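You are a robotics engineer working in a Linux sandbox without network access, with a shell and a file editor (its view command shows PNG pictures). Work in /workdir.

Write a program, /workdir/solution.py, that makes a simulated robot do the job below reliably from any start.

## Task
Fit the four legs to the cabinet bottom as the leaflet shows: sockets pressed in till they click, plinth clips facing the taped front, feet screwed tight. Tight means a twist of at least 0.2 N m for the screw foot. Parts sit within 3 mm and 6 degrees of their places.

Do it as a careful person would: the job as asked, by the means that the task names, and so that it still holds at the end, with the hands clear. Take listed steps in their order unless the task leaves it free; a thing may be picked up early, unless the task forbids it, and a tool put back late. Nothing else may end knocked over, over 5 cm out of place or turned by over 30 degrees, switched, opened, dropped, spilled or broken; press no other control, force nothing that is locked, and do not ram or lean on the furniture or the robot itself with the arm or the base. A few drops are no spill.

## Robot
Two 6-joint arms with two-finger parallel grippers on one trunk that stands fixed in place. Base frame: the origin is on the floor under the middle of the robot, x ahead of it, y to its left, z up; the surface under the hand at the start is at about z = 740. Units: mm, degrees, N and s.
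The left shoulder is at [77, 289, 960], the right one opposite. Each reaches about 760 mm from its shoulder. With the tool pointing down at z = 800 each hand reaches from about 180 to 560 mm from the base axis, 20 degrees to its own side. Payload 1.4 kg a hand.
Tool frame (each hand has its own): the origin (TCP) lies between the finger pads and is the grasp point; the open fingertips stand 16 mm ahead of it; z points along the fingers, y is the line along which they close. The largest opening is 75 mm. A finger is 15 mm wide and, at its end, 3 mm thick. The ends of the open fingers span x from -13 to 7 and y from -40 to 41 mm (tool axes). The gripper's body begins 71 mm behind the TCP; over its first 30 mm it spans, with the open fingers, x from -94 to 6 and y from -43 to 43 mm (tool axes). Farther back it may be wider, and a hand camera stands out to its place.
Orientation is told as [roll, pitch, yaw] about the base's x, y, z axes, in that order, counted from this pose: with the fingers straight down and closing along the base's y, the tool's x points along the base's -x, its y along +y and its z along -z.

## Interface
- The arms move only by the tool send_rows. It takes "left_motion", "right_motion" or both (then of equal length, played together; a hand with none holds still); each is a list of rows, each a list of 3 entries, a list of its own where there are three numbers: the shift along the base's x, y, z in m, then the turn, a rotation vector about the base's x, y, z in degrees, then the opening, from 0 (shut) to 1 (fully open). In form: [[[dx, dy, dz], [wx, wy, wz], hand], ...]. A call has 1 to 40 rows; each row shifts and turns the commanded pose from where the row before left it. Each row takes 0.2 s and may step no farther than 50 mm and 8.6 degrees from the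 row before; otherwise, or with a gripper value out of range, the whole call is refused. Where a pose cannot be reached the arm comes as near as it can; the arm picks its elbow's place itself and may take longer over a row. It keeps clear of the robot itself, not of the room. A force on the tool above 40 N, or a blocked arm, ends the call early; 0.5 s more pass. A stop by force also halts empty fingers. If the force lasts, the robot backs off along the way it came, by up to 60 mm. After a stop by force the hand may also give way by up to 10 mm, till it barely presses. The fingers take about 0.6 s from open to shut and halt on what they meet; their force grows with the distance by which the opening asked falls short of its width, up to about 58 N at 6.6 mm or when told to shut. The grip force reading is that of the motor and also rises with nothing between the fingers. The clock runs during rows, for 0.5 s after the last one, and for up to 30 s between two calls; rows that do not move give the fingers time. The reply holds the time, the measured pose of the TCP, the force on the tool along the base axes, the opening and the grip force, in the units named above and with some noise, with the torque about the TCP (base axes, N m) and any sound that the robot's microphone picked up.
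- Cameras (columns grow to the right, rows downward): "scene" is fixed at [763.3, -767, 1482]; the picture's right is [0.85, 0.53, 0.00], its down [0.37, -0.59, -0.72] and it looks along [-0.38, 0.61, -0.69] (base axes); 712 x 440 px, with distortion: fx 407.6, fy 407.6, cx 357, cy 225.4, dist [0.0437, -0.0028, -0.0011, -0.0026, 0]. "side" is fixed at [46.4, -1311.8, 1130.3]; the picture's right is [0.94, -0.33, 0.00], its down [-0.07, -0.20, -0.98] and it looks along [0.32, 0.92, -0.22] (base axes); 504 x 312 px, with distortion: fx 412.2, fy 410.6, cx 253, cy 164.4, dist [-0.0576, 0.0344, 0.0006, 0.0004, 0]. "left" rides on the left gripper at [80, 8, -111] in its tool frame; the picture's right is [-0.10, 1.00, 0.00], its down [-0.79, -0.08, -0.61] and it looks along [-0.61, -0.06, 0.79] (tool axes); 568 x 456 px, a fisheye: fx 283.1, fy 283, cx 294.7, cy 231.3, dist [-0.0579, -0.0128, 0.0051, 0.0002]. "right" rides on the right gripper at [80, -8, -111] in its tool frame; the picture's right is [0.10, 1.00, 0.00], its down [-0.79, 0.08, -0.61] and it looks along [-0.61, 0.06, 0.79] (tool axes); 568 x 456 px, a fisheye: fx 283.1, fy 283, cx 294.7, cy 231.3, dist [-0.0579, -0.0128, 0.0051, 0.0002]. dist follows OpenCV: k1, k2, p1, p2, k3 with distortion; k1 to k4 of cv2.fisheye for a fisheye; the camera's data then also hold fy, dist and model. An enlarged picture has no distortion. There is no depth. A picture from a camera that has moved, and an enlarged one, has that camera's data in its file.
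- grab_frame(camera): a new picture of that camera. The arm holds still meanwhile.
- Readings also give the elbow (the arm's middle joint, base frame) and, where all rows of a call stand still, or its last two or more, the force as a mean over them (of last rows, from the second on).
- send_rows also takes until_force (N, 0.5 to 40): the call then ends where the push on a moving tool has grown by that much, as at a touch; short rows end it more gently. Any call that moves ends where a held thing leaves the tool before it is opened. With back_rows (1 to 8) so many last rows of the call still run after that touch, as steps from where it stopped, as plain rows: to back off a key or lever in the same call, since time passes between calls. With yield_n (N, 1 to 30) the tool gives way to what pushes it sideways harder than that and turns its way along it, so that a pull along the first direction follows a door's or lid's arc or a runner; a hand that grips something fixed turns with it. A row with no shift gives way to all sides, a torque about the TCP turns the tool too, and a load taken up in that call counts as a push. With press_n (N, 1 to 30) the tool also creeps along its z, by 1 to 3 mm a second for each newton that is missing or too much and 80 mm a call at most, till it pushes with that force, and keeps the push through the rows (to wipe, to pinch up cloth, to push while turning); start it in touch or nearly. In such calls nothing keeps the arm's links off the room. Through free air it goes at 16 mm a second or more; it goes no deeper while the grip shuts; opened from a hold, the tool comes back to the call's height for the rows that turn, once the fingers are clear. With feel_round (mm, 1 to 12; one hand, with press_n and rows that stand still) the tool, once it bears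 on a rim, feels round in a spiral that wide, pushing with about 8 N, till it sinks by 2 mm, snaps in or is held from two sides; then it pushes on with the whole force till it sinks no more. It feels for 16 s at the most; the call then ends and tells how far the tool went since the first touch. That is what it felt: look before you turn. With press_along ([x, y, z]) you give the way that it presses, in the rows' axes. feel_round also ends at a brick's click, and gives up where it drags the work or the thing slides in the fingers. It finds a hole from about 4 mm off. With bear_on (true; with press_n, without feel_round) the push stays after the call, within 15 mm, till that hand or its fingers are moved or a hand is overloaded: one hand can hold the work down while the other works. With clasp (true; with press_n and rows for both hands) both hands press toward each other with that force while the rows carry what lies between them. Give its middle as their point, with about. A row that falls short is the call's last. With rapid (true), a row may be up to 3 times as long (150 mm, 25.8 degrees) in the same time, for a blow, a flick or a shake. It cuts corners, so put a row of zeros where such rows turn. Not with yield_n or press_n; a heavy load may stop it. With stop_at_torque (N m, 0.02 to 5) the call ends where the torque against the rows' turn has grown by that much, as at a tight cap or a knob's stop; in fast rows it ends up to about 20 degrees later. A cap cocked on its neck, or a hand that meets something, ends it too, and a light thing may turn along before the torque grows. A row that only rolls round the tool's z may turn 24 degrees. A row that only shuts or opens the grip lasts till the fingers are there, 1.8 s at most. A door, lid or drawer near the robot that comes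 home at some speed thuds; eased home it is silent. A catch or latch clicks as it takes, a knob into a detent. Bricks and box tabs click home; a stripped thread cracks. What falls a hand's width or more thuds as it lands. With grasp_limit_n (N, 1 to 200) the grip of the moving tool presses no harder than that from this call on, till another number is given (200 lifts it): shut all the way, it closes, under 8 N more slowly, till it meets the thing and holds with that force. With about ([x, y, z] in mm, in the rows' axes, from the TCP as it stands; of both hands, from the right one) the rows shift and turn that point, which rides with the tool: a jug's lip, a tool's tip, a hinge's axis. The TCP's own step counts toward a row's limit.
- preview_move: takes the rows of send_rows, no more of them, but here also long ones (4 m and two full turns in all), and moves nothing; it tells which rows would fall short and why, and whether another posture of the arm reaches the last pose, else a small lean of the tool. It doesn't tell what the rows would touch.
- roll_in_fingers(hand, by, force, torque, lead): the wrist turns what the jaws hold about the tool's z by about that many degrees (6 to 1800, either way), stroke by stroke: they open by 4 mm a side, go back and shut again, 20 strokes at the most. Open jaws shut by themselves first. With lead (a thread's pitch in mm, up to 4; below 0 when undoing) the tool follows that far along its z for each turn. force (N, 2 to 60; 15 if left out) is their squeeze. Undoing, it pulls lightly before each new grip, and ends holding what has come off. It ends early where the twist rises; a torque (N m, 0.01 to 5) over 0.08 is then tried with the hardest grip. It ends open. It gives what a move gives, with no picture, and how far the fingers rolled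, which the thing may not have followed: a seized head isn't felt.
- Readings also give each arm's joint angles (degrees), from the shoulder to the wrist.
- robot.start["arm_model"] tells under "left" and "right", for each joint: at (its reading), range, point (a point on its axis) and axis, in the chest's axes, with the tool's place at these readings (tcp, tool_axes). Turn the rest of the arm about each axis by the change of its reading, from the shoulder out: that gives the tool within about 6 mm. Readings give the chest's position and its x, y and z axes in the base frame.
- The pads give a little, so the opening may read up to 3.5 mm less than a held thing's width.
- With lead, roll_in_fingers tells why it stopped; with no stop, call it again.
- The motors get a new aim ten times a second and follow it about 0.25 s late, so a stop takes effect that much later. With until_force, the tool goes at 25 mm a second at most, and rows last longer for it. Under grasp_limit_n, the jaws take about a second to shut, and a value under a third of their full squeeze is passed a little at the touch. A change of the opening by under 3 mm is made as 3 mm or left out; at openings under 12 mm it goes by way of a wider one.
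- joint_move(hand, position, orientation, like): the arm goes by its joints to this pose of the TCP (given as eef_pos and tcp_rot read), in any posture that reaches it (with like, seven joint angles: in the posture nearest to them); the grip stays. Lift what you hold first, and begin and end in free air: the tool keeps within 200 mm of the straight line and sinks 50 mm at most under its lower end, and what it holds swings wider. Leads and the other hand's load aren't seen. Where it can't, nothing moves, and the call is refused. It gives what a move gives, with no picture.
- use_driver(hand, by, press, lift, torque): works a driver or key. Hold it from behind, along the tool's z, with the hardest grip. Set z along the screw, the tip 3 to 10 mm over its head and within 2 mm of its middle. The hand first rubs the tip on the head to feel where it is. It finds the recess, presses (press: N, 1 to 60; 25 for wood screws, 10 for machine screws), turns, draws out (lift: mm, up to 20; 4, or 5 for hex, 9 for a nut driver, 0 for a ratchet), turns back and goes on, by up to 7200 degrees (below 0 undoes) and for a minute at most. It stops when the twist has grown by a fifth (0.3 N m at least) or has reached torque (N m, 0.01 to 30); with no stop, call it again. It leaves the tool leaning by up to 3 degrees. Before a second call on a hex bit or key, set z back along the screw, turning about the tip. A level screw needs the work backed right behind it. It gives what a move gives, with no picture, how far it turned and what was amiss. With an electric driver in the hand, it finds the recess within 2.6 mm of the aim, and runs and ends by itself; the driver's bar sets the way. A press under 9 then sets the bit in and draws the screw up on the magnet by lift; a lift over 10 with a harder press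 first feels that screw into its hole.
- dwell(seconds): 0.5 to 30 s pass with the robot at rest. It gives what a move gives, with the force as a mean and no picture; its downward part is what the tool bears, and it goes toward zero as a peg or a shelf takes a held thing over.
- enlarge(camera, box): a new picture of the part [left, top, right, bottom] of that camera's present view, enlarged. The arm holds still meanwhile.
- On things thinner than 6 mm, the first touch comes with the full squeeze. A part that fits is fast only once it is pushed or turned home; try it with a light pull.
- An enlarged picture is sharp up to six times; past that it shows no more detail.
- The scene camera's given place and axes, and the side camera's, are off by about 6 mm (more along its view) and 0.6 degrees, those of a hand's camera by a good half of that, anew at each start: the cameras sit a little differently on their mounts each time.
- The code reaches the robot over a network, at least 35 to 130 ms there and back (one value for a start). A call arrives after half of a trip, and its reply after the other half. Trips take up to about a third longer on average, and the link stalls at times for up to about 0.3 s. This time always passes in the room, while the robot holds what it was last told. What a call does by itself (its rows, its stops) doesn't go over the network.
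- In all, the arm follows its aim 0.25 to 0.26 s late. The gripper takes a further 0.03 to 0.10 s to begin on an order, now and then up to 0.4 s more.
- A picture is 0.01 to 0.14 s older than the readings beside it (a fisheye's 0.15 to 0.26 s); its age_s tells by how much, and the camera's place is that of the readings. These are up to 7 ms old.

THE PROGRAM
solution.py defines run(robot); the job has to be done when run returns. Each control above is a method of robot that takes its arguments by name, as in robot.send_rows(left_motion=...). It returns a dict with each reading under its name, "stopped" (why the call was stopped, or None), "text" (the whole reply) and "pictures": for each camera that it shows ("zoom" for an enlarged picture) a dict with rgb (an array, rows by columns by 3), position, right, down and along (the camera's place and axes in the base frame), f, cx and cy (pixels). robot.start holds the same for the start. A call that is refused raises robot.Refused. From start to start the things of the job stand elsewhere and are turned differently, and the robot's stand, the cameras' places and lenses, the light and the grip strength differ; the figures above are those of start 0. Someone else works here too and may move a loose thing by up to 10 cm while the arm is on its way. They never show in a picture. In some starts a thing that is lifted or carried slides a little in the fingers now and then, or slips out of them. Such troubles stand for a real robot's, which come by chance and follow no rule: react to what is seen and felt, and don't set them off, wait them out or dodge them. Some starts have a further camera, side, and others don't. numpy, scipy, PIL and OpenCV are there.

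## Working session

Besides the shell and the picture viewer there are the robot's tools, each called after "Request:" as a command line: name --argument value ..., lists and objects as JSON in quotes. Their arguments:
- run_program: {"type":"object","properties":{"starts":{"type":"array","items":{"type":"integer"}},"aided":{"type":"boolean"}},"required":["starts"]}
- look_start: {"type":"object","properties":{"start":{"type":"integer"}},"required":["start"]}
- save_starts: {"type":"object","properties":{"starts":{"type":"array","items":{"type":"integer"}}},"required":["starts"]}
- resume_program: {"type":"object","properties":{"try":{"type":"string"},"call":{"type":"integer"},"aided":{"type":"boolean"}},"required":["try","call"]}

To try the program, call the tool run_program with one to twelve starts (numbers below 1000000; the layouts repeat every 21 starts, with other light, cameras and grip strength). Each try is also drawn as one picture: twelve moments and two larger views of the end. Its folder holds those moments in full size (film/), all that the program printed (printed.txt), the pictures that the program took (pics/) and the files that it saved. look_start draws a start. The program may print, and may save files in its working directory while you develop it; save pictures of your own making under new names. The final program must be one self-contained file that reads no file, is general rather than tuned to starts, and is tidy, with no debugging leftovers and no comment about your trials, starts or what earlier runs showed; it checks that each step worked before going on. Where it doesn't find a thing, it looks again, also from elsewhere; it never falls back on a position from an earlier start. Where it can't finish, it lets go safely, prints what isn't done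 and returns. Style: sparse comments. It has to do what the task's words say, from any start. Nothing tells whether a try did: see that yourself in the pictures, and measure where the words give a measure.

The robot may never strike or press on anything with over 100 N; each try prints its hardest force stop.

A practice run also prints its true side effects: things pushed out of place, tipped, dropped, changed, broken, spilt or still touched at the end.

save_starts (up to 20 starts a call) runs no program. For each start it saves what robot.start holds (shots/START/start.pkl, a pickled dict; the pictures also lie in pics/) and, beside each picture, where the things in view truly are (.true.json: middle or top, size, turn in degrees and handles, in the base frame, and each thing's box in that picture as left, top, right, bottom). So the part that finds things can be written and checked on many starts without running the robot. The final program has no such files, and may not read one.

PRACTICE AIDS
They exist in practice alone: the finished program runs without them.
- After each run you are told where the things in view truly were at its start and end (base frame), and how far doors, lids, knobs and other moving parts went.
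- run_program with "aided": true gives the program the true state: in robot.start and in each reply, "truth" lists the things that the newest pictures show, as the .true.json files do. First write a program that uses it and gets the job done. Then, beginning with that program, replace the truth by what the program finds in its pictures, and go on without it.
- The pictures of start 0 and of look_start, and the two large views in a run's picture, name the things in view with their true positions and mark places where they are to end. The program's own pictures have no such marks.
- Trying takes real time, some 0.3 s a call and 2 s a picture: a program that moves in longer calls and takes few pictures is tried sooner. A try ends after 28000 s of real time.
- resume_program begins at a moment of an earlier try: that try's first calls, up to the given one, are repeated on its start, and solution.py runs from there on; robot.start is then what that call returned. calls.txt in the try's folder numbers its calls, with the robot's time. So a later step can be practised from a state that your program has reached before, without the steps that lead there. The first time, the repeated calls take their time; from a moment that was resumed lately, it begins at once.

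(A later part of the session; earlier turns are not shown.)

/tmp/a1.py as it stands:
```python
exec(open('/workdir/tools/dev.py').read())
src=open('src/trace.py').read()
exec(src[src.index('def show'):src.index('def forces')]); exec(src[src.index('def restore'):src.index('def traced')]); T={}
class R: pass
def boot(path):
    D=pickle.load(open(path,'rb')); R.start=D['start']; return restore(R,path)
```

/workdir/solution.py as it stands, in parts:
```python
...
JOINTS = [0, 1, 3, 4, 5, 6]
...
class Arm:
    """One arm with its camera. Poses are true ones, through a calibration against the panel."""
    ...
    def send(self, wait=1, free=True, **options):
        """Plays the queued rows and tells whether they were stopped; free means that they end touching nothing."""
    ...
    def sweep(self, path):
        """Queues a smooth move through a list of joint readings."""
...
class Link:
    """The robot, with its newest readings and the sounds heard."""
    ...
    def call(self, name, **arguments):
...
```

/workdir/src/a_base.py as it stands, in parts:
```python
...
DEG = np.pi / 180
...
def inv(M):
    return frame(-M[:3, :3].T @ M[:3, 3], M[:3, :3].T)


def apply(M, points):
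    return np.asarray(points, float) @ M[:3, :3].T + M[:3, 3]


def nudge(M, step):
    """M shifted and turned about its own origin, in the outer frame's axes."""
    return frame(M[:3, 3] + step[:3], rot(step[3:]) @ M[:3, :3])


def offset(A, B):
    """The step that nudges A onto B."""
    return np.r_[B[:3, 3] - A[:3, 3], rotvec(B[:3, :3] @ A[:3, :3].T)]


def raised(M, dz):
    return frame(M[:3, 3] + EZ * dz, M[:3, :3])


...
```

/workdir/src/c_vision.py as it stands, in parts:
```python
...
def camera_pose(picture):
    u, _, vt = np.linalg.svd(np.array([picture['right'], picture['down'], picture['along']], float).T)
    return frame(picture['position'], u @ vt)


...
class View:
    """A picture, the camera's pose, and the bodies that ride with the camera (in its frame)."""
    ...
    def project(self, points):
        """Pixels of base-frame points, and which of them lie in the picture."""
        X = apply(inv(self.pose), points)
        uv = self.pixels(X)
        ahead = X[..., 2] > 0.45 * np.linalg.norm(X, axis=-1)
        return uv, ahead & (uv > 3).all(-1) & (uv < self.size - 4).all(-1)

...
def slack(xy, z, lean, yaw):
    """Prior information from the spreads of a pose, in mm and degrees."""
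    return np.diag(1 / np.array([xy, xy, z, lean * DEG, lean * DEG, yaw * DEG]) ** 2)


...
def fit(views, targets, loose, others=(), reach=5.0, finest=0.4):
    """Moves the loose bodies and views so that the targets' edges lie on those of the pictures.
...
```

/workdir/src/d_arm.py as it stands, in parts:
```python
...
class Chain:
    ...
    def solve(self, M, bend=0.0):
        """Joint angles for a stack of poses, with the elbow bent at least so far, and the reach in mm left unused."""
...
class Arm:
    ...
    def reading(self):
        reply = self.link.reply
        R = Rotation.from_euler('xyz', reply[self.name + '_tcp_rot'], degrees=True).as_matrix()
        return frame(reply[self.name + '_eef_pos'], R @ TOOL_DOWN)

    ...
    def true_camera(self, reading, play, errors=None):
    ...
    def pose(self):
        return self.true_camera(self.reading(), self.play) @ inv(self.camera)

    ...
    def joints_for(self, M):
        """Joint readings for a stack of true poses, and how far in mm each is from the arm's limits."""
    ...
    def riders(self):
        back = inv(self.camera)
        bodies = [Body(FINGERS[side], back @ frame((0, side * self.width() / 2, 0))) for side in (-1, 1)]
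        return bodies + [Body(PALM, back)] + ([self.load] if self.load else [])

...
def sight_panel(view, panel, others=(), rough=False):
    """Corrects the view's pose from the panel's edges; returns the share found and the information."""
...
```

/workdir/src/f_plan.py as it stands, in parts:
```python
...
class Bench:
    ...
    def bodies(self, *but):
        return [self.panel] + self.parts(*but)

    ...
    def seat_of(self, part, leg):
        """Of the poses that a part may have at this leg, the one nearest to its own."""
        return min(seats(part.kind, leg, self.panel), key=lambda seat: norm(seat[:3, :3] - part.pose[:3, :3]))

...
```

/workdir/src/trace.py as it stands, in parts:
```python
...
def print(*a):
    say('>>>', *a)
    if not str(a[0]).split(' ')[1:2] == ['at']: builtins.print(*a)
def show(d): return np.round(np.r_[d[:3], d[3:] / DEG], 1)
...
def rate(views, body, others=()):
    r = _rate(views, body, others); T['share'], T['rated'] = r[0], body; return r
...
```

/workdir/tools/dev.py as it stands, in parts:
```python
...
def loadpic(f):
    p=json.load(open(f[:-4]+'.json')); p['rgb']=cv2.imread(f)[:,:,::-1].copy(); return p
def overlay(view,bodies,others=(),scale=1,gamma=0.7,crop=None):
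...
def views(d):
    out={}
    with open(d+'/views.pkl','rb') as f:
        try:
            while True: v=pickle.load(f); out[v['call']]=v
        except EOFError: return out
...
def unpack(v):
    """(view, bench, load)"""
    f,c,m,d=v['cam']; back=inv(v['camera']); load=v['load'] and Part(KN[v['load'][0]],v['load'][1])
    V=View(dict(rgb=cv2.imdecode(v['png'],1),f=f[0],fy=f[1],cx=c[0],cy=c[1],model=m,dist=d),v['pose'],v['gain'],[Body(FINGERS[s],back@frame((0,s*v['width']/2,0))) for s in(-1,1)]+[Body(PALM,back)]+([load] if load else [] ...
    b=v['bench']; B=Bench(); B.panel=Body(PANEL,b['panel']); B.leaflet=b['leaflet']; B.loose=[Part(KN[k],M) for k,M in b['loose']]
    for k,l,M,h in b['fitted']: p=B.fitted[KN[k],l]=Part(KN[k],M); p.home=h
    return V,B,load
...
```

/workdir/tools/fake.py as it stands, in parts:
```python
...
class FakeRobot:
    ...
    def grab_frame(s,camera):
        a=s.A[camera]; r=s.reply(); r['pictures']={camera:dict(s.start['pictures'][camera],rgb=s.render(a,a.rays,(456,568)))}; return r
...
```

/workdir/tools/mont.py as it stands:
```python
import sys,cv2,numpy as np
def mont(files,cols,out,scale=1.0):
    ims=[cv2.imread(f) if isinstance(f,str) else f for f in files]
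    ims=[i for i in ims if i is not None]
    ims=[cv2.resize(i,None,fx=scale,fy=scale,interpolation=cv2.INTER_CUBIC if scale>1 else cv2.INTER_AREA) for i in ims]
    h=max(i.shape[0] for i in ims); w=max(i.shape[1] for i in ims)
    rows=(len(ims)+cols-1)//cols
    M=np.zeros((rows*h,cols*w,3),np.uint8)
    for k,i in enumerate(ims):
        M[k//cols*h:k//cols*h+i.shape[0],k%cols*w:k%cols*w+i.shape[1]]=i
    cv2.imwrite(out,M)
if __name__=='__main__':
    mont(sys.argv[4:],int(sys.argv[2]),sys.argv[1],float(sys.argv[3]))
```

```bash
cd /workdir && cut -c1-330 runs/019_start31/dev.txt | head -70
```

```text
[-30.  30.  50.  60.  70. -60.] [ 0.1 -0.4  0.9 -0.8  0.2  0.2] [-2.9, 1.1, -1.9] [0.0, -0.01, -0.02] 
   PREVIEW (-30, 30, 50, 84, 50, -78) every row is in reach ['stopped', 'every row is in reach', 'truth', 'pictures']
[-30.  30.  50.  60.  50. -78.] [-0.1  0.8 -1.4  1.6 -0.2 -0.5] [-0.9, 1.4, -1.4] [-0.06, 0.0, 0.0] 
[-30.  30.  50.  70.  50. -78.] [-0.  -0.5  0.7 -0.5  0.5  0.1] [2.1, -2.5, 2.2] [0.02, -0.03, -0.02] 
[-30.  30.  50.  76.  50. -78.] [-0.1 -0.2  0.4 -0.3 -0.5  0.4] [-1.3, 0.3, -1.9] [-0.04, -0.03, 0.0] 
[-30.  30.  50.  84.  50. -78.] [-0.   0.2 -0.5  0.5  0.2 -0.4] [-1.2, 0.6, -1.4] [0.0, -0.03, 0.01] 
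[-30.  45.  30.  60.  50. -78.] [ 0.1 -1.2  2.7 -1.3 -0.3  0.4] [-0.6, 0.9, 0.5] [0.05, -0.01, 0.0] 
[-30.  56.  30.  70.  50. -78.] [-0.   1.1 -2.3  1.3  0.6 -0.3] [-8.0, 4.2, -2.7] [-0.01, -0.05, -0.01] 
[-30.  56.  30.  76.  50. -78.] [-0.1  0.2 -1.3  1.  -0.6  0.2] [3.5, -2.4, 1.1] [0.0, 0.08, 0.0] 
[-30.  56.  30.  84.  50. -78.] [-0.   0.1  0.5 -3.8  0.4 -0.2] [1.8, -0.3, -1.5] [-0.15, -0.24, -0.02] 
[-30.  20.  50.  50.  90. -78.] [ 0.1 -0.1 -2.4  4.6 -0.1  2. ] [2.6, -2.2, 3.9] [0.01, 0.02, 0.02] 
[ -30.   20.   50.   50.   35. -110.] [-0.1 -0.1  0.2 -0.2 -0.1 -0.1] [1.2, -1.8, 1.5] [0.02, 0.03, -0.02] 
[ -30.   20.   50.   70.   35. -110.] [-0.   0.3 -1.4  1.1  0.1  0.1] [-1.9, 0.9, -1.4] [-0.03, -0.04, -0.04] 
[ -30.   20.   50.   85.   35. -110.] [-0.  -0.1  0.9 -0.4 -0.5 -0.6] [2.1, -0.5, 1.7] [0.02, -0.02, 0.0] 
[ -30.   20.   50.   50.   35. -110.] [ 0.2  0.1  0.2 -0.5  0.6  0.4] [0.6, -1.0, 1.3] [0.02, 0.01, 0.02] 
[-30.  20.  50.  50.  35. -70.] [-0.2 -0.2 -0.3  0.7 -0.4 -0.3] [1.3, -1.3, 1.7] [-0.04, 0.01, -0.04] 
[-30.  20.  50.  70.  35. -70.] [-0.   0.3  0.3 -0.2  0.6  0.3] [-1.5, 0.7, -0.5] [0.01, -0.02, 0.01] 
[-30.  20.  50.  85.  35. -70.] [ 0.1 -0.7  0.8 -0.6 -0.2 -0.3] [-0.2, 0.2, -0.9] [-0.07, 0.02, -0.03] 
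[-30.  20.  50.  50.  35. -70.] [-0.   0.5 -0.8  0.4 -0.2  0.5] [-6.6, 5.7, -7.4] [0.01, -0.09, 0.0] 
[-30.  20.  50.  50.  35. -30.] [-0.  -0.1 -0.1  0.   0.2 -0.4] [0.1, -0.2, 0.2] [-0.02, 0.01, -0.04] 
[-30.  20.  50.  70.  35. -30.] [ 0.1 -0.2  0.8 -0.8  0.1  0.4] [1.3, -0.8, 1.4] [-0.01, -0.04, -0.01] 
[-30.  20.  50.  85.  35. -30.] [-0.   0.4 -0.4  0.2 -0.3 -0.1] [-0.9, 0.9, -1.7] [-0.03, 0.01, 0.03] 
[-30.  20.  50.  50.  35. -30.] [ 0.1 -0.3 -0.9  1.3  0.3 -0. ] [-1.6, 1.3, -1.0] [0.04, 0.02, 0.04] 
[-30.  20.  50.  50.  35.  30.] [-0.1 -0.1  1.7 -1.2 -0.2 -0.1] [-0.6, 0.4, -1.4] [0.01, -0.04, 0.01] 
[-30.  20.  50.  70.  35.  30.] [-0.1  0.3 -1.2  0.7  0.3  0.3] [-1.9, 0.1, -0.3] [-0.02, 0.0, -0.02] 
[-30.  20.  50.  85.  35.  30.] [ 0.1 -0.3  0.1  0.2 -0.2 -0.6] [1.3, 0.2, -0.9] [0.02, -0.01, 0.01] 
[-30.  20.  50.  50.  35.  30.] [ 0.1 -0.6  1.4 -1.   0.1  0.7] [-1.0, 0.7, -1.3] [-0.01, -0.02, 0.0] 
[-30.  20.  50.  50.  35.  70.] [-0.1  0.9 -1.5  0.9 -0.1 -0.6] [-1.1, 0.1, 0.7] [0.03, -0.02, -0.01] 
[-30.  20.  50.  70.  35.  70.] [-0.1 -0.9  1.  -0.6  0.3  0.3] [0.8, -1.2, 1.6] [-0.02, 0.01, 0.02] 
[-30.  20.  50.  85.  35.  70.] [ 0.1  1.  -1.4  0.8 -0.2 -0.1] [1.5, -2.8, 3.1] [-0.04, 0.02, 0.05] 
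[-30.  20.  50.  50.  35.  70.] [-0.  -0.9  1.2 -0.3 -0.3  0.1] [-0.7, 1.0, -0.8] [0.02, 0.01, 0.06] 
[-30.  20.  50.  50.  35. 110.] [ 0.1  1.1 -1.3  0.7  0.6 -0.3] [-0.7, 1.3, -1.8] [-0.05, -0.06, -0.05] 
[-30.  20.  50.  70.  35. 110.] [-0.1 -0.3 -0.6  0.8 -0.5  0.1] [0.1, 0.5, 0.2] [-0.01, -0.01, 0.0] 
[-30.  20.  50.  85.  35. 110.] [ 0.1  0.   1.3 -1.   0.3  0. ] [-0.3, 0.5, -1.1] [0.0, -0.04, 0.02] 
[-30.  20.  50.  50.  35. 110.] [ 0.1  0.4 -1.   0.4 -0.8 -0.3] [-0.3, 0.7, -0.8] [0.01, 0.0, -0.02] 
[ -30.   20.   50.   50.   50. -110.] [-0.5  0.6 -1.5  1.8 -0.6 -0.8] [2.3, -1.2, 2.0] [0.04, -0.02, 0.01] 
[ -30.   20.   50.   70.   50. -110.] [ 0.2 -0.2  0.2  0.2  0.4  0.2] [-5.7, 5.2, -8.0] [-0.02, -0.1, -0.09] 
[ -30.   20.   50.   85.   50. -110.] [-0.   0.4 -0.3 -0.3 -0.4 -0.2] [-0.3, 1.7, -2.4] [-0.04, -0.01, -0.07] 
[ -30.   20.   50.   50.   50. -110.] [-0.3 -0.1 -0.5  0.6 -0.1  0.1] [0.1, 0.1, 0.1] [0.05, 0.03, 0.05] 
[-30.  20.  50.  50.  50. -70.] [ 0.2  0.1  1.1 -1.2  0.1 -0.1] [-1.0, 0.1, -0.8] [0.0, -0.03, 0.0] 
[-30.  20.  50.  70.  50. -70.] [ 0.1  0.1 -1.1  0.9  0.1  0.4] [-0.3, -0.2, 0.1] [-0.04, -0.02, -0.01] 
[-30.  20.  50.  85.  50. -70.] [-0.2 -0.6  1.   0.  -0.3 -0.7] [-0.6, 0.7, -1.7] [-0.04, 0.0, -0.02] 
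[-30.  20.  50.  50.  50. -70.] [ 0.3  0.6 -0.5 -0.1  0.3  0.5] [1.7, -2.6, 2.0] [0.07, 0.05, 0.03] 
[-30.  20.  50.  50.  50. -30.] [-0.  -0.4  0.1  0.2 -0.3 -0.1] [1.3, -0.7, 0.9] [0.02, 0.02, 0.01] 
[-30.  20.  50.  70.  50. -30.] [-0.1  0.   1.2 -0.7  0.6 -0. ] [-1.4, 1.0, -0.9] [0.02, -0.04, 0.03] 
[-30.  20.  50.  85.  50. -30.] [-0.1 -0.2 -1.3  0.4 -0.6 -0.1] [1.3, -1.3, -0.1] [-0.02, 0.01, -0.01] 
[-30.  20.  50.  50.  50. -30.] [ 0.2  0.7 -0.1  0.6  0.3  0.2] [0.8, 0.0, 0.2] [0.03, 0.01, -0.01] 
[-30.  20.  50.  50.  50.  30.] [-0.  -0.5 -0.6  0.3  0.4 -0.2] [-0.3, 0.9, -0.4] [-0.02, -0.03, 0.02] 
[-30.  20.  50.  70.  50.  30.] [-0.1  0.7  0.1  0.2  0.1 -0.1] [1.0, -0.4, 0.4] [-0.01, 0.0, -0.03] 
[-30.  20.  50.  85.  50.  30.] [-0.  -0.2 -0.7  0.8  0.  -0.1] [1.9, -1.9, 2.2] [0.0, 0.03, -0.02] 
[-30.  20.  50.  50.  50.  30.] [ 0.1  0.7 -0.8  0.5 -0.4  0. ] [-1.9, 0.7, -2.0] [0.05, 0.02, 0.02] 
[-30.  20.  50.  50.  50.  70.] [-0.1 -0.1 -1.   0.7  0.9 -0.4] [0.0, 0.3, -2.0] [-0.01, -0.04, 0.02] 
[-30.  20.  50.  70.  50.  70.] [ 0.1  0.2  0.5 -0.3 -0.3  0. ] [1.2, -0.1, 1.5] [-0.03, -0.03, -0.01] 
[-30.  20.  50.  85.  50.  70.] [-0.3  0.  -0.7  0.4  0.3  0.1] [-5.7, 6.3, -7.9] [-0.07, -0.07, -0.05] 
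[-30.  20.  50.  50.  50.  70.] [ 0.3 -0.1 -0.7  0.8 -0.5 -0.3] [-1.6, 0.8, -1.5] [-0.01, 0.01, -0.01] 
[-30.  20.  50.  50.  50. 110.] [-0.1  0.6 -0.3  0.1  0.2 -0.4] [-0.5, 0.6, 0.2] [0.01, 0.03, -0.02] 
[-30.  20.  50.  70.  50. 110.] [-0.  -0.4  0.7 -0.2 -0.2  0.2] [-1.4, 0.9, -2.4] [-0.03, -0.03, 0.04] 
[-30.  20.  50.  85.  50. 110.] [-0.   0.6 -0.7  0.   0.3  0. ] [-2.1, 1.1, -3.1] [-0.04, 0.0, 0.0] 
[-30.  20.  50.  50.  50. 110.] [ 0.1 -0.8  0.6 -0.1 -0.8  0.1] [2.3, -1.4, 1.5] [0.06, 0.08, 0.02] 
[ -30.   20.   50.   50.  130. -110.] [-0.6  0.7 -0.3 -0.2 -1.   0. ] [0.1, -0.7, 1.5] [-0.01, 0.0, 0.02] 
[ -30.   20.   50.   70.  130. -110.] [ 0.1 -0.6  0.8 -0.3  0.3 -0.2] [2.5, -0.9, 1.0] [0.01, -0.03, 0.02] 
[ -30.   20.   50.   85.  130. -110.] [-0.   0.9 -1.7 -3.  -0.1  0.7] [0.2, -1.3, -1.0] [-0.2, -0.31, 0.0] 
[ -30.   20.   50.   50.  130. -110.] [-0.  -1.1  0.4  4.8 -0.4 -0.5] [-0.4, -0.4, -0.3] [0.02, -0.01, -0.02] 
[-30.  20.  50.  50. 130. -70.] [ 0.1  0.8 -1.6  0.8  0.5  0.4] [-1.4, 0.4, -2.7] [0.01, 0.05, 0.02] 
[-30.  20.  50.  70. 130. -70.] [-0.  -0.2  0.2  0.3 -0.2  0. ] [-0.6, 0.6, -0.3] [-0.04, -0.01, 0.0] 
[-30.  20.  50.  85. 130. -70.] [-0.   0.2 -0.1 -3.   0.3 -0.1] [0.3, -0.7, 0.7] [-0.13, -0.23, 0.0] 
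[-30.  20.  50.  50. 130. -70.] [-0.  -1.4  1.1  2.7 -0.8  0.3] [-0.1, -0.1, -0.7] [0.02, 0.04, 0.01] 
[-30.  20.  50.  50. 130. -30.] [-0.2  1.  -2.1  1.2  0.4  0.1] [-1.0, -0.4, -0.7] [-0.02, 0.03, -0.03] 
[-30.  20.  50.  70. 130. -30.] [ 0.1  0.1 -0.3  0.5  0.  -0.2] [0.0, 0.0, -0.6] [-0.06, 0.01, -0.02] 
[-30.  20.  50.  85. 130. -30.] [-0.1  0.1 -0.2 -2.9 -0.3 -0. ] [-2.6, -0.5, -2.7] [-0.19, -0.23, -0.02] 
```

```bash
cd /workdir && cut -c1-130 runs/019_start31/dev.txt | tail -n +71 | grep -v "  70\.  1[34]"; ls runs/019_start31/pics | tail -3
```

```text
[-30.  20.  50.  50. 130. -30.] [ 0.2  0.2 -1.4  4.2  0.4  0.4] [2.0, -0.8, 1.9] [0.05, 0.04, -0.02] 
[-30.  20.  50.  50. 130.  30.] [-0.3 -0.6  0.9 -0.6 -0.5 -0.6] [0.5, 0.0, -1.1] [0.02, 0.02, 0.01] 
[-30.  20.  50.  70. 130.  30.] [ 0.2  0.4 -0.6  0.3  0.7  0.3] [-1.8, 0.9, -2.0] [-0.05, -0.05, -0.01] 
[-30.  20.  50.  85. 130.  30.] [-0.  -0.4  0.8 -2.8 -0.5 -0.1] [-1.3, -0.5, -2.3] [-0.12, -0.27, -0.02] 
[-30.  20.  50.  50. 130.  30.] [-0.1  1.1 -2.8  4.5  0.   0.1] [-1.5, 0.7, -2.1] [0.0, 0.0, 0.02] 
[-30.  20.  50.  50. 130.  70.] [-0.2 -0.8  1.  -0.7  0.  -0.2] [2.5, -1.8, 2.8] [-0.01, 0.04, 0.0] 
[-30.  20.  50.  70. 130.  70.] [ 0.3  0.8 -1.2  0.9  0.8  0.6] [4.3, -1.0, 5.0] [0.0, 0.05, -0.02] 
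[-30.  20.  50.  85. 130.  70.] [ 0.1 -0.8  1.6 -2.8 -0.5 -0.3] [-4.7, 0.8, -5.1] [-0.06, -0.26, 0.0] 
[-30.  20.  50.  50. 130.  70.] [-0.1  0.4 -1.2  3.  -0.3  0.5] [1.4, 0.8, 0.9] [0.08, 0.04, 0.0] 
[-30.  20.  50.  50. 130. 110.] [-0.1 -0.7 -0.1  0.2  0.3 -0.5] [-1.0, 0.4, -2.4] [-0.01, 0.0, 0.02] 
[-30.  20.  50.  70. 130. 110.] [ 0.1  0.7  0.   0.  -0.2  0.1] [0.5, -1.0, 0.5] [-0.03, -0.04, 0.0] 
[-30.  20.  50.  85. 130. 110.] [-0.2  0.1 -0.9 -3.   0.4  0.3] [1.5, -1.1, 0.2] [-0.18, -0.27, -0.02] 
[-30.  20.  50.  50. 130. 110.] [ 0.2 -1.1  0.2  4.3 -0.7 -0.5] [1.7, -0.9, 2.4] [0.01, 0.02, 0.0] 
[ -30.   20.   50.   50.  145. -110.] [-0.4  0.4 -0.5  0.5 -0.6  0.2] [4.3, -1.0, 3.9] [0.05, 0.04, 0.02] 
[ -30.   20.   50.   85.  145. -110.] [-0.   0.3  0.5 -4.3 -0.2 -0.2] [1.1, -1.3, -0.2] [-0.19, -0.28, -0.03] 
   PREVIEW (-30, 20, 50, 85, 145, -110) every row is in reach ['stopped', 'every row is in reach', 'truth', 'pictures']
[ -30.   20.   50.   50.  145. -110.] [ 0.1 -1.  -0.4  4.8  0.   0.3] [0.1, 1.5, -0.5] [0.02, 0.0, 0.03] 
[-30.  20.  50.  50. 145. -70.] [-0.   0.2 -0.1  0.1  0.3  0. ] [-1.8, 0.9, -1.6] [0.03, 0.03, 0.01] 
[-30.  20.  50.  70. 145. -70.] [-0.1  0.  -1.   0.2 -0.2  0.4] [2.4, 0.0, 1.5] [-0.06, -0.01, 0.0] 
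[-30.  20.  50.  85. 145. -70.] [-0.  -0.5  1.5 -4.2  0.2 -0.7] [0.7, -0.5, -1.4] [-0.21, -0.35, 0.0] 
   PREVIEW (-30, 20, 50, 85, 145, -70) every row is in reach ['stopped', 'every row is in reach', 'truth', 'pictures']
[-30.  20.  50.  50. 145. -70.] [ 0.1  0.3 -1.6  4.9 -0.8  0.7] [-1.5, -0.1, -1.2] [-0.03, 0.03, -0.01] 
[-30.  20.  50.  50. 145. -30.] [-0.1  0.6 -1.6  1.4  0.4 -0. ] [1.4, -1.0, 1.0] [0.04, -0.01, 0.02] 
[-30.  20.  50.  70. 145. -30.] [-0.  -0.3  0.7 -0.1 -0.2 -0.1] [1.8, 0.1, 2.1] [-0.01, 0.02, -0.02] 
[-30.  20.  50.  85. 145. -30.] [-0.2  0.1 -0.3 -4.4  0.3 -0.3] [-0.1, -1.2, -1.0] [-0.16, -0.3, 0.01] 
   PREVIEW (-30, 20, 50, 85, 145, -30) every row is in reach ['stopped', 'every row is in reach', 'truth', 'pictures']
[-30.  20.  50.  50. 145. -30.] [-0.1 -0.1 -1.2  5.1 -0.8  0.1] [7.7, -2.8, 7.4] [0.06, 0.06, -0.07] 
[-30.  20.  50.  50. 145.  30.] [ 0.3  0.9 -1.9  1.9  0.7  0.7] [0.6, -0.6, 0.8] [0.01, 0.07, 0.04] 
[-30.  20.  50.  70. 145.  30.] [-0.2  0.1 -0.9  0.7 -0.3 -0.4] [-1.4, 0.9, -1.9] [-0.05, 0.02, -0.07] 
[-30.  20.  50.  85. 145.  30.] [ 0.3 -0.1  0.2 -4.2  0.6  0.9] [-2.7, -1.3, -0.7] [-0.18, -0.3, 0.04] 
   PREVIEW (-30, 20, 50, 85, 145, 30) every row is in reach ['stopped', 'every row is in reach', 'truth', 'pictures']
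[-30.  20.  50.  50. 145.  30.] [-0.3  0.2 -1.7  6.2 -0.8 -0.2] [0.1, -0.1, -1.6] [0.06, 0.0, 0.02] 
[-30.  20.  50.  50. 145.  70.] [ 0.1  0.  -0.6  0.1  0.7 -0.2] [0.3, -1.0, 0.6] [0.03, 0.06, 0.01] 
[-30.  20.  50.  70. 145.  70.] [-0.2  0.   0.   0.1 -0.4  0.6] [2.0, -0.1, 1.2] [-0.04, 0.02, 0.02] 
[-30.  20.  50.  85. 145.  70.] [ 0.4 -0.1  0.4 -4.2  0.6 -0.1] [-2.1, -1.3, -4.0] [-0.24, -0.39, 0.0] 
   PREVIEW (-30, 20, 50, 85, 145, 70) every row is in reach ['stopped', 'every row is in reach', 'truth', 'pictures']
[-30.  20.  50.  50. 145.  70.] [-0.3  0.4 -2.5  6.4 -0.9  0.4] [-2.2, 1.0, -1.7] [-0.01, -0.01, 0.01] 
[-30.  20.  50.  50. 145. 110.] [ 0.1 -0.3  0.1  0.4  0.6 -0.1] [-2.8, 0.3, -3.0] [-0.01, 0.02, 0.02] 
[-30.  20.  50.  70. 145. 110.] [-0.   0.4  0.8 -0.5 -0.1  0.1] [2.2, 0.4, 1.1] [0.0, -0.02, 0.0] 
[-30.  20.  50.  85. 145. 110.] [-0.   0.  -1.7 -4.2  0.1 -0.3] [-2.6, -1.2, -3.9] [-0.27, -0.43, -0.04] 
   PREVIEW (-30, 20, 50, 85, 145, 110) every row is in reach ['stopped', 'every row is in reach', 'truth', 'pictures']
[-30.  20.  50.  50. 145. 110.] [ 0.2 -0.6 -0.1  6.9 -0.4  0.5] [-0.7, -0.8, -0.3] [0.0, 0.02, 0.02] 
000_side.png
014_scene.json
014_scene.png
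```

```bash
cd /workdir && cat > /tmp/a3.py <<'E'
exec(open('/tmp/a1.py').read())
from scipy.optimize import least_squares
job=boot('runs/018_start31/state0260.pkl')
V=views('runs/018_start31'); arm=job.arms[1]
v,B,load=unpack(V[288]); P0=v.pose; bodies=B.bodies(); q0=arm.joints_for(P0@inv(arm.camera))[0]
foot=B.fitted[FOOT,(92,104)]; foot.pose=raised(B.seat_of(foot,(92,104)),15.8)
print({k[0].name+str(k[1]):p.pose[:3,3].round() for k,p in B.fitted.items()})
s=568/511
pts=apply(B.panel.pose,[(92,104,27),(92,104,82),(92,104,97.8+27),(92,-104,37),(92,-104,3)])
uv=np.array([(624-511,62),(608-511,250),(598-511,400),(875-511,458),(866-511,400)])*s
print(v.project(pts)[0],uv)
def res(x):
    v.pose=nudge(P0,x*np.r_[1,1,1,DEG,DEG,DEG]); return np.r_[(v.project(pts)[0]-uv).ravel()/8,x/np.r_[30,30,30,8,8,8]]
x=least_squares(res,np.zeros(6)).x; res(x); print(x)
fit([v],bodies,{v:slack(20,20,8,8)},(),8,2); fit([v],bodies,{v:slack(20,20,8,8)},(),4)
print(sum(rate([v],b,bodies)[1] for b in bodies),show(offset(P0,v.pose)),(arm.joints_for(v.pose@inv(arm.camera))[0]-q0)/DEG,q0/DEG)
cv2.imwrite('v/m.png',overlay(v,B.bodies()))
import os
for d in sorted(glob.glob('runs/018_start*')):
    job=boot(sorted(glob.glob(d+'/state*.pkl'))[0]); print(d[-2:],[a.errors[12:18]/DEG for a in job.arms])
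E
python3 /tmp/a3.py
```

```text
{'socket(92, 104)': array([ 572., -130.,  758.]), 'socket(-92, 104)': array([554.,  53., 758.]), 'socket(92, -104)': array([ 365., -151.,  758.]), 'socket(-92, -104)': array([347.,  32., 758.]), 'tube(92, 104)': array([ 572., -130.,  762.]), 'tube(-92, 104)': array([554.,  53., 762.]), 'tube(92, -104)': array([ 365., -151.,  762.]), 'tube(-92, -104)': array([347.,  32., 762.]), 'clip(92, -104)': array([ 365., -151.,  786.]), 'clip(-92, -104)': array([347.,  32., 786.]), 'foot(92, 104)': array([ 572., -130.,  856.])}
[[289.68  11.44]
 [260.09 194.38]
 [233.79 356.95]
 [976.11 283.95]
 [965.24 183.42]] [[125.6   68.92]
 [107.82 277.89]
 [ 96.7  444.62]
 [404.6  509.09]
 [394.6  444.62]]
[ 23.63  62.89 -24.75  -9.62   0.14  37.2 ]
36.78068106866482 [ 36.2  49.  -29.5  -6.6   1.6  36.5] [  2.77   8.42  -5.69  25.88   6.85 -41.71] [ 14.93  56.06  33.66  72.5   50.14 -77.25]
21 [array([-0.  ,  0.35, -0.32, -1.61, -1.91,  2.  ]), array([-0.  ,  0.96, -0.17,  1.57,  0.65,  3.9 ])]
24 [array([-0.  ,  0.16, -0.1 ,  1.36,  0.73, -4.04]), array([ 0.  ,  0.63,  0.09,  0.55,  0.99, -0.62])]
25 [array([ 0.  ,  1.15, -0.25,  0.25,  2.09, -2.03]), array([ 0.  ,  0.42, -0.8 , -1.19,  1.53,  3.28])]
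27 [array([-0.  ,  0.23, -0.47,  2.15,  1.21, -0.11]), array([-0.  ,  0.64, -0.45, -0.74,  1.62, -0.23])]
28 [array([ 0.  , -0.1 ,  0.35,  0.88,  0.31, -0.33]), array([-0.  ,  0.36,  0.13, -1.49, -0.32, -0.22])]
29 [array([ 0.  ,  0.39, -0.56, -4.11,  2.48,  1.95]), array([ 0.  ,  0.58, -0.31,  2.15,  1.9 ,  1.45])]
31 [array([ 0.  ,  0.68,  0.13,  3.85,  0.51, -0.15]), array([-0.  ,  0.37,  0.79,  4.48,  0.59, -6.15])]
34 [array([ 0.  ,  0.51,  0.  ,  1.33,  1.66, -3.46]), array([-0.  ,  0.62,  0.27, -1.7 , -2.75, -1.21])]
36 [array([ 0.  ,  0.01, -0.11, -2.46, -0.6 ,  0.84]), array([0.  , 0.59, 0.47, 0.05, 0.31, 0.44])]
38 [array([-0.  ,  0.01,  0.13, -0.86, -0.98, -0.11]), array([ 0.  ,  0.88,  0.21, -0.16, -0.52, -0.78])]
39 [array([ 0.  ,  0.53, -0.21, -0.54,  0.36,  0.82]), array([0.  , 0.61, 0.19, 3.47, 1.32, 1.37])]
40 [array([-0.  ,  0.97,  0.29, -0.72, -2.78, -3.52]), array([ 0.  ,  0.59, -0.33, -2.9 , -0.45, -1.06])]
```

```bash
cd /workdir && sed -i 's/(92,-104,37),(92,-104,3)/(-92,-104,37),(-92,-104,3)/' /tmp/a3.py && python3 /tmp/a3.py | head -12 | tail -4
```

```text
 [404.6  509.09]
 [394.6  444.62]]
[-20.31  -2.06 -27.85  -2.14   6.05  -0.76]
310.1859948898071 [-19.6  -7.1 -32.3  -1.4   5.3  -0.1] [-0.21 -3.2  12.68 -3.9  -0.1  -0.18] [ 14.93  56.06  33.66  72.5   50.14 -77.25]
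```

View /workdir/v/m.png

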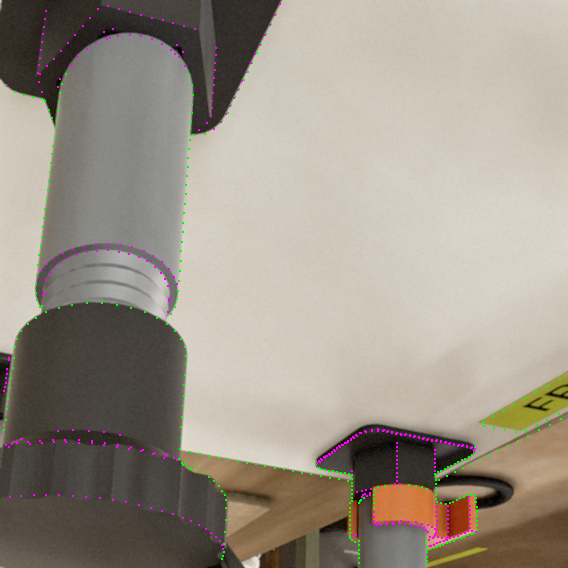

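```bash
cd /workdir && python3 - <<'E'
import pickle,numpy as np
L=pickle.load(open('/workdir/runs/018_start31/log.pkl','rb'))
rows=[k for n,name,k,r in L if n==287][0]['right_motion']
rows=[[np.round(a,5).tolist(),np.round(b,3).tolist(),c] for a,b,c in rows]
open('src/e11.py','w').write('''
ROWS=%r
def run(robot):
    np.set_printoptions(precision=1, suppress=True, linewidth=200)
    link = Link(robot); arm = Arm(link, 'right'); f = open('dev.txt', 'w')
    def tell(tag):
        r = link.reply
        print(tag, r['t'], np.array(r['right_joint angles'])[JOINTS], r['right_eef_pos'], r['right_ft_force'], r['right_ft_torque'], r['stopped'], file=f, flush=True)
    def watch(n=5):
        tell('end')
        for i in range(n):
            if i in (0, 3): robot.grab_frame(camera='right')
            link.call('dwell', seconds=0.5); tell('   ')
    arm.sweep([np.array([-41.2, -7.6, 110.5, 67.7, 90.0, 0.3]) * DEG]).send(2); tell('park')
    link.call('send_rows', right_motion=ROWS); watch()
    robot.grab_frame(camera='scene')
    link.call('send_rows', right_motion=[[(-np.array(a)).tolist(), (-np.array(b)).tolist(), c] for a, b, c in ROWS[::-1]]); watch(1)
    for q in ((15, 58, 31, 83, 50, -78), (15, 58, 31, 70, 50, -78), (15, 58, 31, 70, 90, 0), (-20, 58, 31, 70, 90, 0), (-20, 50, 45, 70, 90, 0), (-20, 62, 22, 60, 90, 0), (-20, 56, 31, 83, 90, 0),(-20, 56, 31, 83, 50, -78)):
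        print('GOAL', q, file=f)
        arm.sweep([np.array([-41.2, -7.6, 110.5, 67.7, 90.0, 0.3]) * DEG]).send(2)
        arm.sweep([np.array([-41.2, -7.6, 110.5, 67.7, 90.0, 0.3]) * DEG]).send(2)
        arm.sweep([np.array(q) * DEG]).send(2, False); watch(3)
''' % rows)
E
cat src/[a-d]_*.py src/e11.py > solution.py; python3 -m py_compile solution.py
```

```text
(no output)
```

Request:
run_program --starts '[31]' --aided true

```text
start 31: the program ran to its end; ended at 118 s after 69 calls; force stops 3, the hardest at 40 N; side effects: none; picture: runs/020_start31/film.png
truly, at the start (base frame, mm): bottom panel middle [433.0, -17.0, 749.0], turned -84.0 degrees; leg tube middle [276.0, -225.0, 788.0], turned -112.0 degrees; leg tube middle [402.0, -293.0, 797.0], turned 100.0 degrees; leg tube middle [630.0, -363.0, 788.0], turned 35.0 degrees; leg tube middle [639.0, -258.0, 756.0], turned 90.0 degrees; plinth clip middle [337.0, 361.0, 759.0], turned -85.0 degrees; plinth clip middle [345.0, 266.0, 759.0], turned -85.0 degrees; leg socket middle [529.0, 377.0, 770.0], turned -85.0 degrees; leg socket middle [537.0, 282.0, 770.0], turned -85.0 degrees; leg socket middle [432.0, 369.0, 770.0], turned -85.0 degrees; leg socket middle [439.0, 274.0, 770.0], turned -85.0 degrees; screw foot middle [336.0, -325.0, 771.0], turned -90.0 degrees; screw foot middle [392.0, -450.0, 762.0], turned 169.0 degrees; screw foot middle [468.0, -325.0, 771.0], turned -90.0 degrees; screw foot middle [530.0, -428.0, 771.0], turned -82.0 degrees; leg board middle [435.0, -310.0, 749.0], turned -90.0 degrees
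truly, at the end (base frame, mm): bottom panel middle [433.0, -17.0, 749.0], turned -84.0 degrees; leg tube middle [276.0, -225.0, 788.0], turned -112.0 degrees; leg tube middle [402.0, -293.0, 797.0], turned 100.0 degrees; leg tube middle [630.0, -363.0, 788.0], turned 35.0 degrees; leg tube middle [639.0, -258.0, 756.0], turned 90.0 degrees; plinth clip middle [337.0, 361.0, 759.0], turned -85.0 degrees; plinth clip middle [345.0, 266.0, 759.0], turned -85.0 degrees; leg socket middle [529.0, 377.0, 770.0], turned -85.0 degrees; leg socket middle [537.0, 282.0, 770.0], turned -85.0 degrees; leg socket middle [432.0, 369.0, 770.0], turned -85.0 degrees; leg socket middle [439.0, 274.0, 770.0], turned -85.0 degrees; screw foot middle [336.0, -325.0, 771.0], turned -90.0 degrees; screw foot middle [392.0, -450.0, 762.0], turned 169.0 degrees; screw foot middle [468.0, -325.0, 771.0], turned -90.0 degrees; screw foot middle [530.0, -428.0, 771.0], turned -82.0 degrees; blue work shorts middle [744.0, -477.0, 773.0], its own corners (two of the hem, then the upper outer ends) [[734.0, -522.0, 741.0], [863.0, -513.0, 741.0], [862.0, -409.0, 746.0], [714.0, -383.0, 742.0]], the middle of its top edge [820.0, -456.0, 741.0], 18% lying open
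```

```bash
cd /workdir && cut -c1-170 runs/020_start31/dev.txt
```

```text
park 2.6 [-41.1  -7.5 110.6  67.7  89.8   0.1] [235.7, -452.6, 980.5] [0.7, -0.9, 0.5] [0.01, 0.02, 0.03] None
end 7.7 [ 14.7  61.3  22.3  71.3  49.1 -78.1] [598.6, -79.8, 964.2] [-10.2, -0.2, -5.4] [0.34, -1.53, 0.0] None
    9.2 [ 14.7  63.   29.5  62.7  49.3 -78. ] [611.6, -76.8, 918.4] [-5.8, -1.6, -7.4] [0.02, -0.16, 0.05] stopped (right hand): the force on the tool passed its limit at
    10.5 [ 14.7  66.2  33.1  68.3  49.5 -78. ] [576.1, -87.3, 861.2] [8.4, 1.0, 1.2] [-0.04, 0.06, 0.01] stopped (right hand): the force on the tool passed its limit at 4
    11.6 [ 14.7  66.6  32.8  67.9  49.5 -78. ] [578.3, -86.7, 859.4] [12.8, 2.2, 0.3] [-0.06, 0.11, 0.0] None
    12.8 [ 14.7  66.6  33.2  67.9  49.5 -78. ] [576.7, -87.0, 857.5] [12.4, 0.8, -0.4] [-0.05, 0.1, -0.01] None
    13.9 [ 14.7  66.6  33.2  67.9  49.5 -78. ] [576.7, -87.0, 857.5] [11.3, 2.3, -0.5] [-0.06, 0.12, 0.02] None
end 19.0 [-29.3   1.1 117.9  52.2  97.2   7.3] [280.9, -441.6, 914.0] [5.8, -2.2, 1.1] [0.1, 0.07, 0.02] None
    20.2 [-29.3   1.  118.   52.1  97.1   7.3] [280.7, -441.3, 913.9] [1.0, -0.1, -0.2] [0.04, 0.04, 0.01] None
GOAL (15, 58, 31, 83, 50, -78)
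end 28.4 [ 15.   57.   32.   73.4  50.  -77.7] [568.1, -87.7, 946.5] [-15.1, -1.2, -5.7] [0.19, -0.91, 0.0] None
    29.6 [ 15.   58.3  31.2  72.8  50.  -77.9] [572.1, -86.4, 939.6] [-10.9, -0.1, -5.6] [0.28, -1.0, -0.01] None
    30.7 [ 15.   58.3  30.7  72.8  50.  -77.9] [573.3, -86.1, 941.8] [-11.3, -1.0, -5.4] [0.26, -1.0, -0.01] None
    31.8 [ 15.   58.3  30.7  72.8  50.  -77.9] [573.4, -86.0, 941.9] [-10.8, 0.0, -6.2] [0.28, -1.02, -0.02] None
GOAL (15, 58, 31, 70, 50, -78)
end 43.8 [ 14.8  56.7  33.9  68.3  49.7 -77.9] [582.3, -84.4, 945.8] [-10.4, -2.7, -2.9] [0.0, -0.1, -0.01] None
    45.0 [ 14.8  56.7  33.4  68.3  49.7 -77.9] [583.4, -83.9, 948.4] [-10.2, -2.4, -2.8] [0.01, -0.11, -0.02] None
    46.0 [ 14.9  56.7  33.4  68.3  49.7 -77.9] [583.4, -83.9, 948.4] [-8.9, -2.0, -2.8] [0.0, -0.13, -0.01] None
    47.1 [ 14.9  56.8  33.3  68.3  49.7 -77.9] [583.5, -83.8, 948.5] [-9.4, -1.2, -3.3] [0.02, -0.1, -0.04] None
GOAL (15, 58, 31, 70, 90, 0)
end 57.6 [14.9 56.9 33.7 68.4 90.2  0.4] [574.1, -163.5, 921.6] [-13.6, -3.8, -3.8] [0.08, -0.09, -0.08] None
    58.8 [14.9 57.  34.1 68.7 90.2  0.3] [571.7, -164.6, 918.0] [-7.5, -1.7, -2.9] [0.06, -0.01, -0.06] None
    59.9 [14.9 57.1 34.  68.7 90.2  0.3] [571.8, -164.5, 918.1] [-7.1, -1.1, -2.2] [0.01, -0.02, -0.01] None
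    60.9 [14.9 57.1 34.  68.7 90.2  0.3] [571.9, -164.5, 918.2] [-6.6, -2.6, -2.4] [0.05, -0.03, -0.02] None
GOAL (-20, 58, 31, 70, 90, 0)
end 69.3 [-19.9  57.2  30.1  69.4  90.    0.2] [566.5, -482.9, 936.6] [-12.6, 4.3, -2.6] [0.01, -0.12, 0.0] None
    70.5 [-19.9  57.9  30.2  70.1  90.    0.2] [563.2, -481.9, 928.9] [-11.8, 4.8, -3.2] [-0.03, -0.13, 0.03] None
    71.6 [-19.9  57.9  29.7  70.1  90.    0.2] [564.4, -482.4, 931.1] [-10.4, 4.2, -2.3] [-0.04, -0.1, 0.02] None
    72.7 [-19.9  58.   29.7  70.1  90.    0.2] [564.5, -482.4, 931.1] [-11.2, 3.5, -2.5] [-0.06, -0.12, 0.04] None
GOAL (-20, 50, 45, 70, 90, 0)
end 80.1 [-20.   49.9  46.9  69.2  90.1   0.4] [518.4, -466.4, 916.9] [-7.5, 2.4, -3.2] [0.0, -0.05, 0.02] None
    81.3 [-20.   49.9  46.8  69.2  90.1   0.4] [518.7, -466.5, 917.3] [-7.6, 2.3, -3.6] [-0.04, -0.1, 0.01] None
    82.4 [-20.   49.9  46.8  69.2  90.1   0.4] [518.8, -466.5, 917.4] [-7.3, 1.8, -3.1] [-0.05, -0.08, -0.02] None
    83.5 [-20.   49.9  46.8  69.3  90.1   0.4] [518.6, -466.5, 917.5] [-6.7, 2.6, -3.4] [0.01, -0.11, 0.02] None
GOAL (-20, 62, 22, 60, 90, 0)
end 91.1 [-19.9  61.1  20.9  59.1  89.9  -0.1] [626.2, -504.4, 966.3] [-8.0, 2.2, -0.1] [-0.04, -0.13, -0.01] None
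    92.3 [-19.9  61.9  21.3  59.3  89.9  -0.1] [624.6, -503.8, 955.3] [-8.6, 2.7, -2.1] [-0.02, -0.11, -0.01] None
    93.7 [-19.9  63.4  28.   61.4  89.9  -0.1] [599.1, -495.1, 898.6] [-22.9, 6.9, -7.8] [-0.02, -0.06, 0.02] stopped (right hand): the force on the tool passed its limit
    94.8 [-20.   65.2  28.6  62.4  90.   -0.1] [591.1, -492.9, 876.8] [-10.0, 3.0, -6.2] [0.04, 0.13, -0.02] None
GOAL (-20, 56, 31, 83, 90, 0)
end 102.6 [-19.6  53.9  36.   77.6  90.4   0.7] [518.9, -464.4, 931.9] [-12.5, 3.8, -4.1] [-0.12, -0.39, -0.06] None
    103.8 [-19.6  53.9  35.5  77.5  90.4   0.7] [520.5, -464.7, 933.9] [-12.8, 4.1, -3.6] [-0.14, -0.36, 0.02] None
    104.9 [-19.6  53.9  35.5  77.5  90.4   0.7] [520.6, -464.7, 933.9] [-11.9, 3.7, -4.3] [-0.1, -0.39, -0.03] None
    106.0 [-19.6  53.9  35.5  77.5  90.4   0.7] [520.7, -464.7, 933.9] [-12.6, 3.8, -3.5] [-0.08, -0.38, 0.0] None
GOAL (-20, 56, 31, 83, 50, -78)
end 114.4 [-19.8  55.2  34.5  78.9  50.4 -77.9] [571.5, -407.0, 944.4] [-8.1, 4.5, -5.4] [-0.09, -0.29, -0.02] None
    115.6 [-19.8  55.3  33.7  78.9  50.4 -77.8] [573.9, -407.9, 948.7] [-7.7, 2.7, -4.9] [-0.1, -0.29, -0.03] None
    116.7 [-19.8  55.3  33.6  78.9  50.4 -77.8] [573.9, -407.9, 948.8] [-7.3, 3.3, -3.7] [-0.14, -0.26, 0.0] None
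    117.8 [-19.8  55.3  33.6  78.9  50.4 -77.8] [574.0, -407.9, 948.9] [-6.9, 2.9, -4.3] [-0.13, -0.23, -0.07] None
```

```bash
cd /workdir && ls runs/020_start31/pics/*.png | xargs -n1 basename | tr '\n' ' '; cat > /tmp/a9.py <<'E'
exec(open('/tmp/a1.py').read())
import os
job=boot('runs/018_start31/state0073.pkl'); arm=job.arms[1]; job.link.reply=R.start
cam=inv(arm.reading())@camera_pose(R.start['pictures']['right'])
ims=[]
for f in sorted(glob.glob('runs/020_start31/pics/*right.png'))[1:]:
    p=loadpic(f); reading=camera_pose(p)@inv(cam); P0=arm.true_camera(reading,np.zeros(3)); q=arm.chain.solve(reading)[0]
    v=View(p,P0,arm.gain,arm.riders()); sh,_=sight_panel(v,job.bench.panel,rough=True)
    print(os.path.basename(f),q/DEG,'%.2f'%sh,show(offset(P0,v.pose)),(arm.joints_for(v.pose@inv(arm.camera))[0]-arm.joints_for(P0@inv(arm.camera))[0])/DEG)
    if len(ims)<6: ims.append(overlay(v,[job.bench.panel]))
cv2.imwrite('v/m.png',np.vstack([np.hstack(ims[:3]),np.hstack(ims[3:6])]))
E
python3 /tmp/a9.py; python3 tools/mont.py v/m2.png 1 2 runs/020_start31/pics/0*scene.png
```

```text
000_left.png 000_right.png 000_scene.png 000_side.png 004_right.png 008_right.png 012_scene.png 015_right.png 021_right.png 030_right.png 039_right.png 047_right.png 056_right.png 065_right.png 074_right.png 083_right.png 004_right.png [ 14.87  60.55  22.5   70.55  49.17 -77.85] 0.65 [-15.9   2.8 -67.9  -4.9  12.3   2.3] [ 0.98  7.18  0.    7.33  0.99 -2.15]
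008_right.png [ 14.82  66.71  32.4   67.98  49.53 -77.77] 0.85 [-6.6 -4.   8.   0.5 -2.6 -0.1] [-0.2  -7.4  12.71 -7.83  0.14 -0.16]
015_right.png [-29.42   1.01 117.91  52.17  97.18   7.26] 0.93 [ 3.7 -0.2 14.8 -1.   1.1  0.8] [ 1.06  0.24 -3.37  3.67  1.44  0.12]
021_right.png [ 15.13  57.11  31.5   73.36  50.07 -77.55] 0.90 [-20.3  -8.9 -38.9  -1.9   6.7  -0.2] [-0.33 -1.66 11.24 -2.5   0.05 -0.17]
030_right.png [ 15.01  56.78  33.55  68.36  49.75 -77.59] 0.89 [-16.3  -8.  -28.8  -1.4   4.8  -0.2] [-0.35 -2.06  9.59 -2.4   0.06 -0.27]
039_right.png [14.91 57.57 32.39 69.22 90.26  0.27] 0.97 [-15.7  -6.  -20.5  -1.2   5.6  -0.4] [-0.31 -2.47 11.36 -3.19 -0.23  0.12]
047_right.png [-19.91  57.77  29.32  69.75  90.04   0.17] 0.52 [-13.7  -1.    0.9  -0.    8.2   0.8] [-0.02  3.34 -3.56  7.9   2.52 -1.4 ]
056_right.png [-20.02  49.99  46.59  69.4   90.14   0.38] 0.91 [ 4.2 -8.  -2.6  1.1  1.6  0.5] [-0.67  4.32 -6.53  4.11 -0.64 -1.11]
065_right.png [-19.93  61.42  20.21  59.53  89.9   -0.12] 0.00 [0. 0. 0. 0. 0. 0.] [0. 0. 0. 0. 0. 0.]
074_right.png [-19.65  54.06  35.6   77.78  90.37   0.66] 0.92 [ -3.8  -2.9 -16.1   2.4   5.7   0.5] [-0.43  3.47  0.01  2.69 -0.4  -0.81]
083_right.png [-19.75  55.23  33.98  78.92  50.39 -77.64] 0.63 [ -5.6   1.2 -17.9   1.    2.8   0.1] [-0.11  0.54  2.95 -0.37 -0.05 -0.26]
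```

```bash
cd /workdir && cat > src/e11.py <<'E'
def run(robot):
    np.set_printoptions(precision=1, suppress=True, linewidth=200)
    link = Link(robot); arm = Arm(link, 'right'); f = open('dev.txt', 'w')
    def tell(tag):
        r = link.reply
        print(tag, r['t'], np.array(r['right_joint angles'])[JOINTS], r['right_eef_pos'], r['right_ft_force'], r['right_ft_torque'], r['stopped'], file=f, flush=True)
    def watch(n=2):
        tell('end'); robot.grab_frame(camera='right')
        for i in range(n):
            link.call('dwell', seconds=0.5); tell('   '); robot.grab_frame(camera='right')
    for q in ((15, 58, 31, 70, 90, 0), (15, 54, 38, 70, 90, 0), (15, 50, 45, 70, 90, 0), (15, 44, 56, 66, 90, 0), (15, 50, 33, 70, 90, 0), (15, 44, 56, 83, 90, 0), (15, 56, 31, 60, 90, 0)):
        print('GOAL', q, file=f)
        arm.sweep([np.array([-10, 0, 100, 67.7, 90.0, 0.3]) * DEG]).send(2)
        arm.sweep([np.array([-10, 0, 100, 67.7, 90.0, 0.3]) * DEG]).send(2)
        arm.sweep([np.array(q) * DEG]).send(2, False); watch()
E
cat src/[a-d]_*.py src/e11.py > solution.py; python3 -m py_compile solution.py
```

```text
(no output)
```

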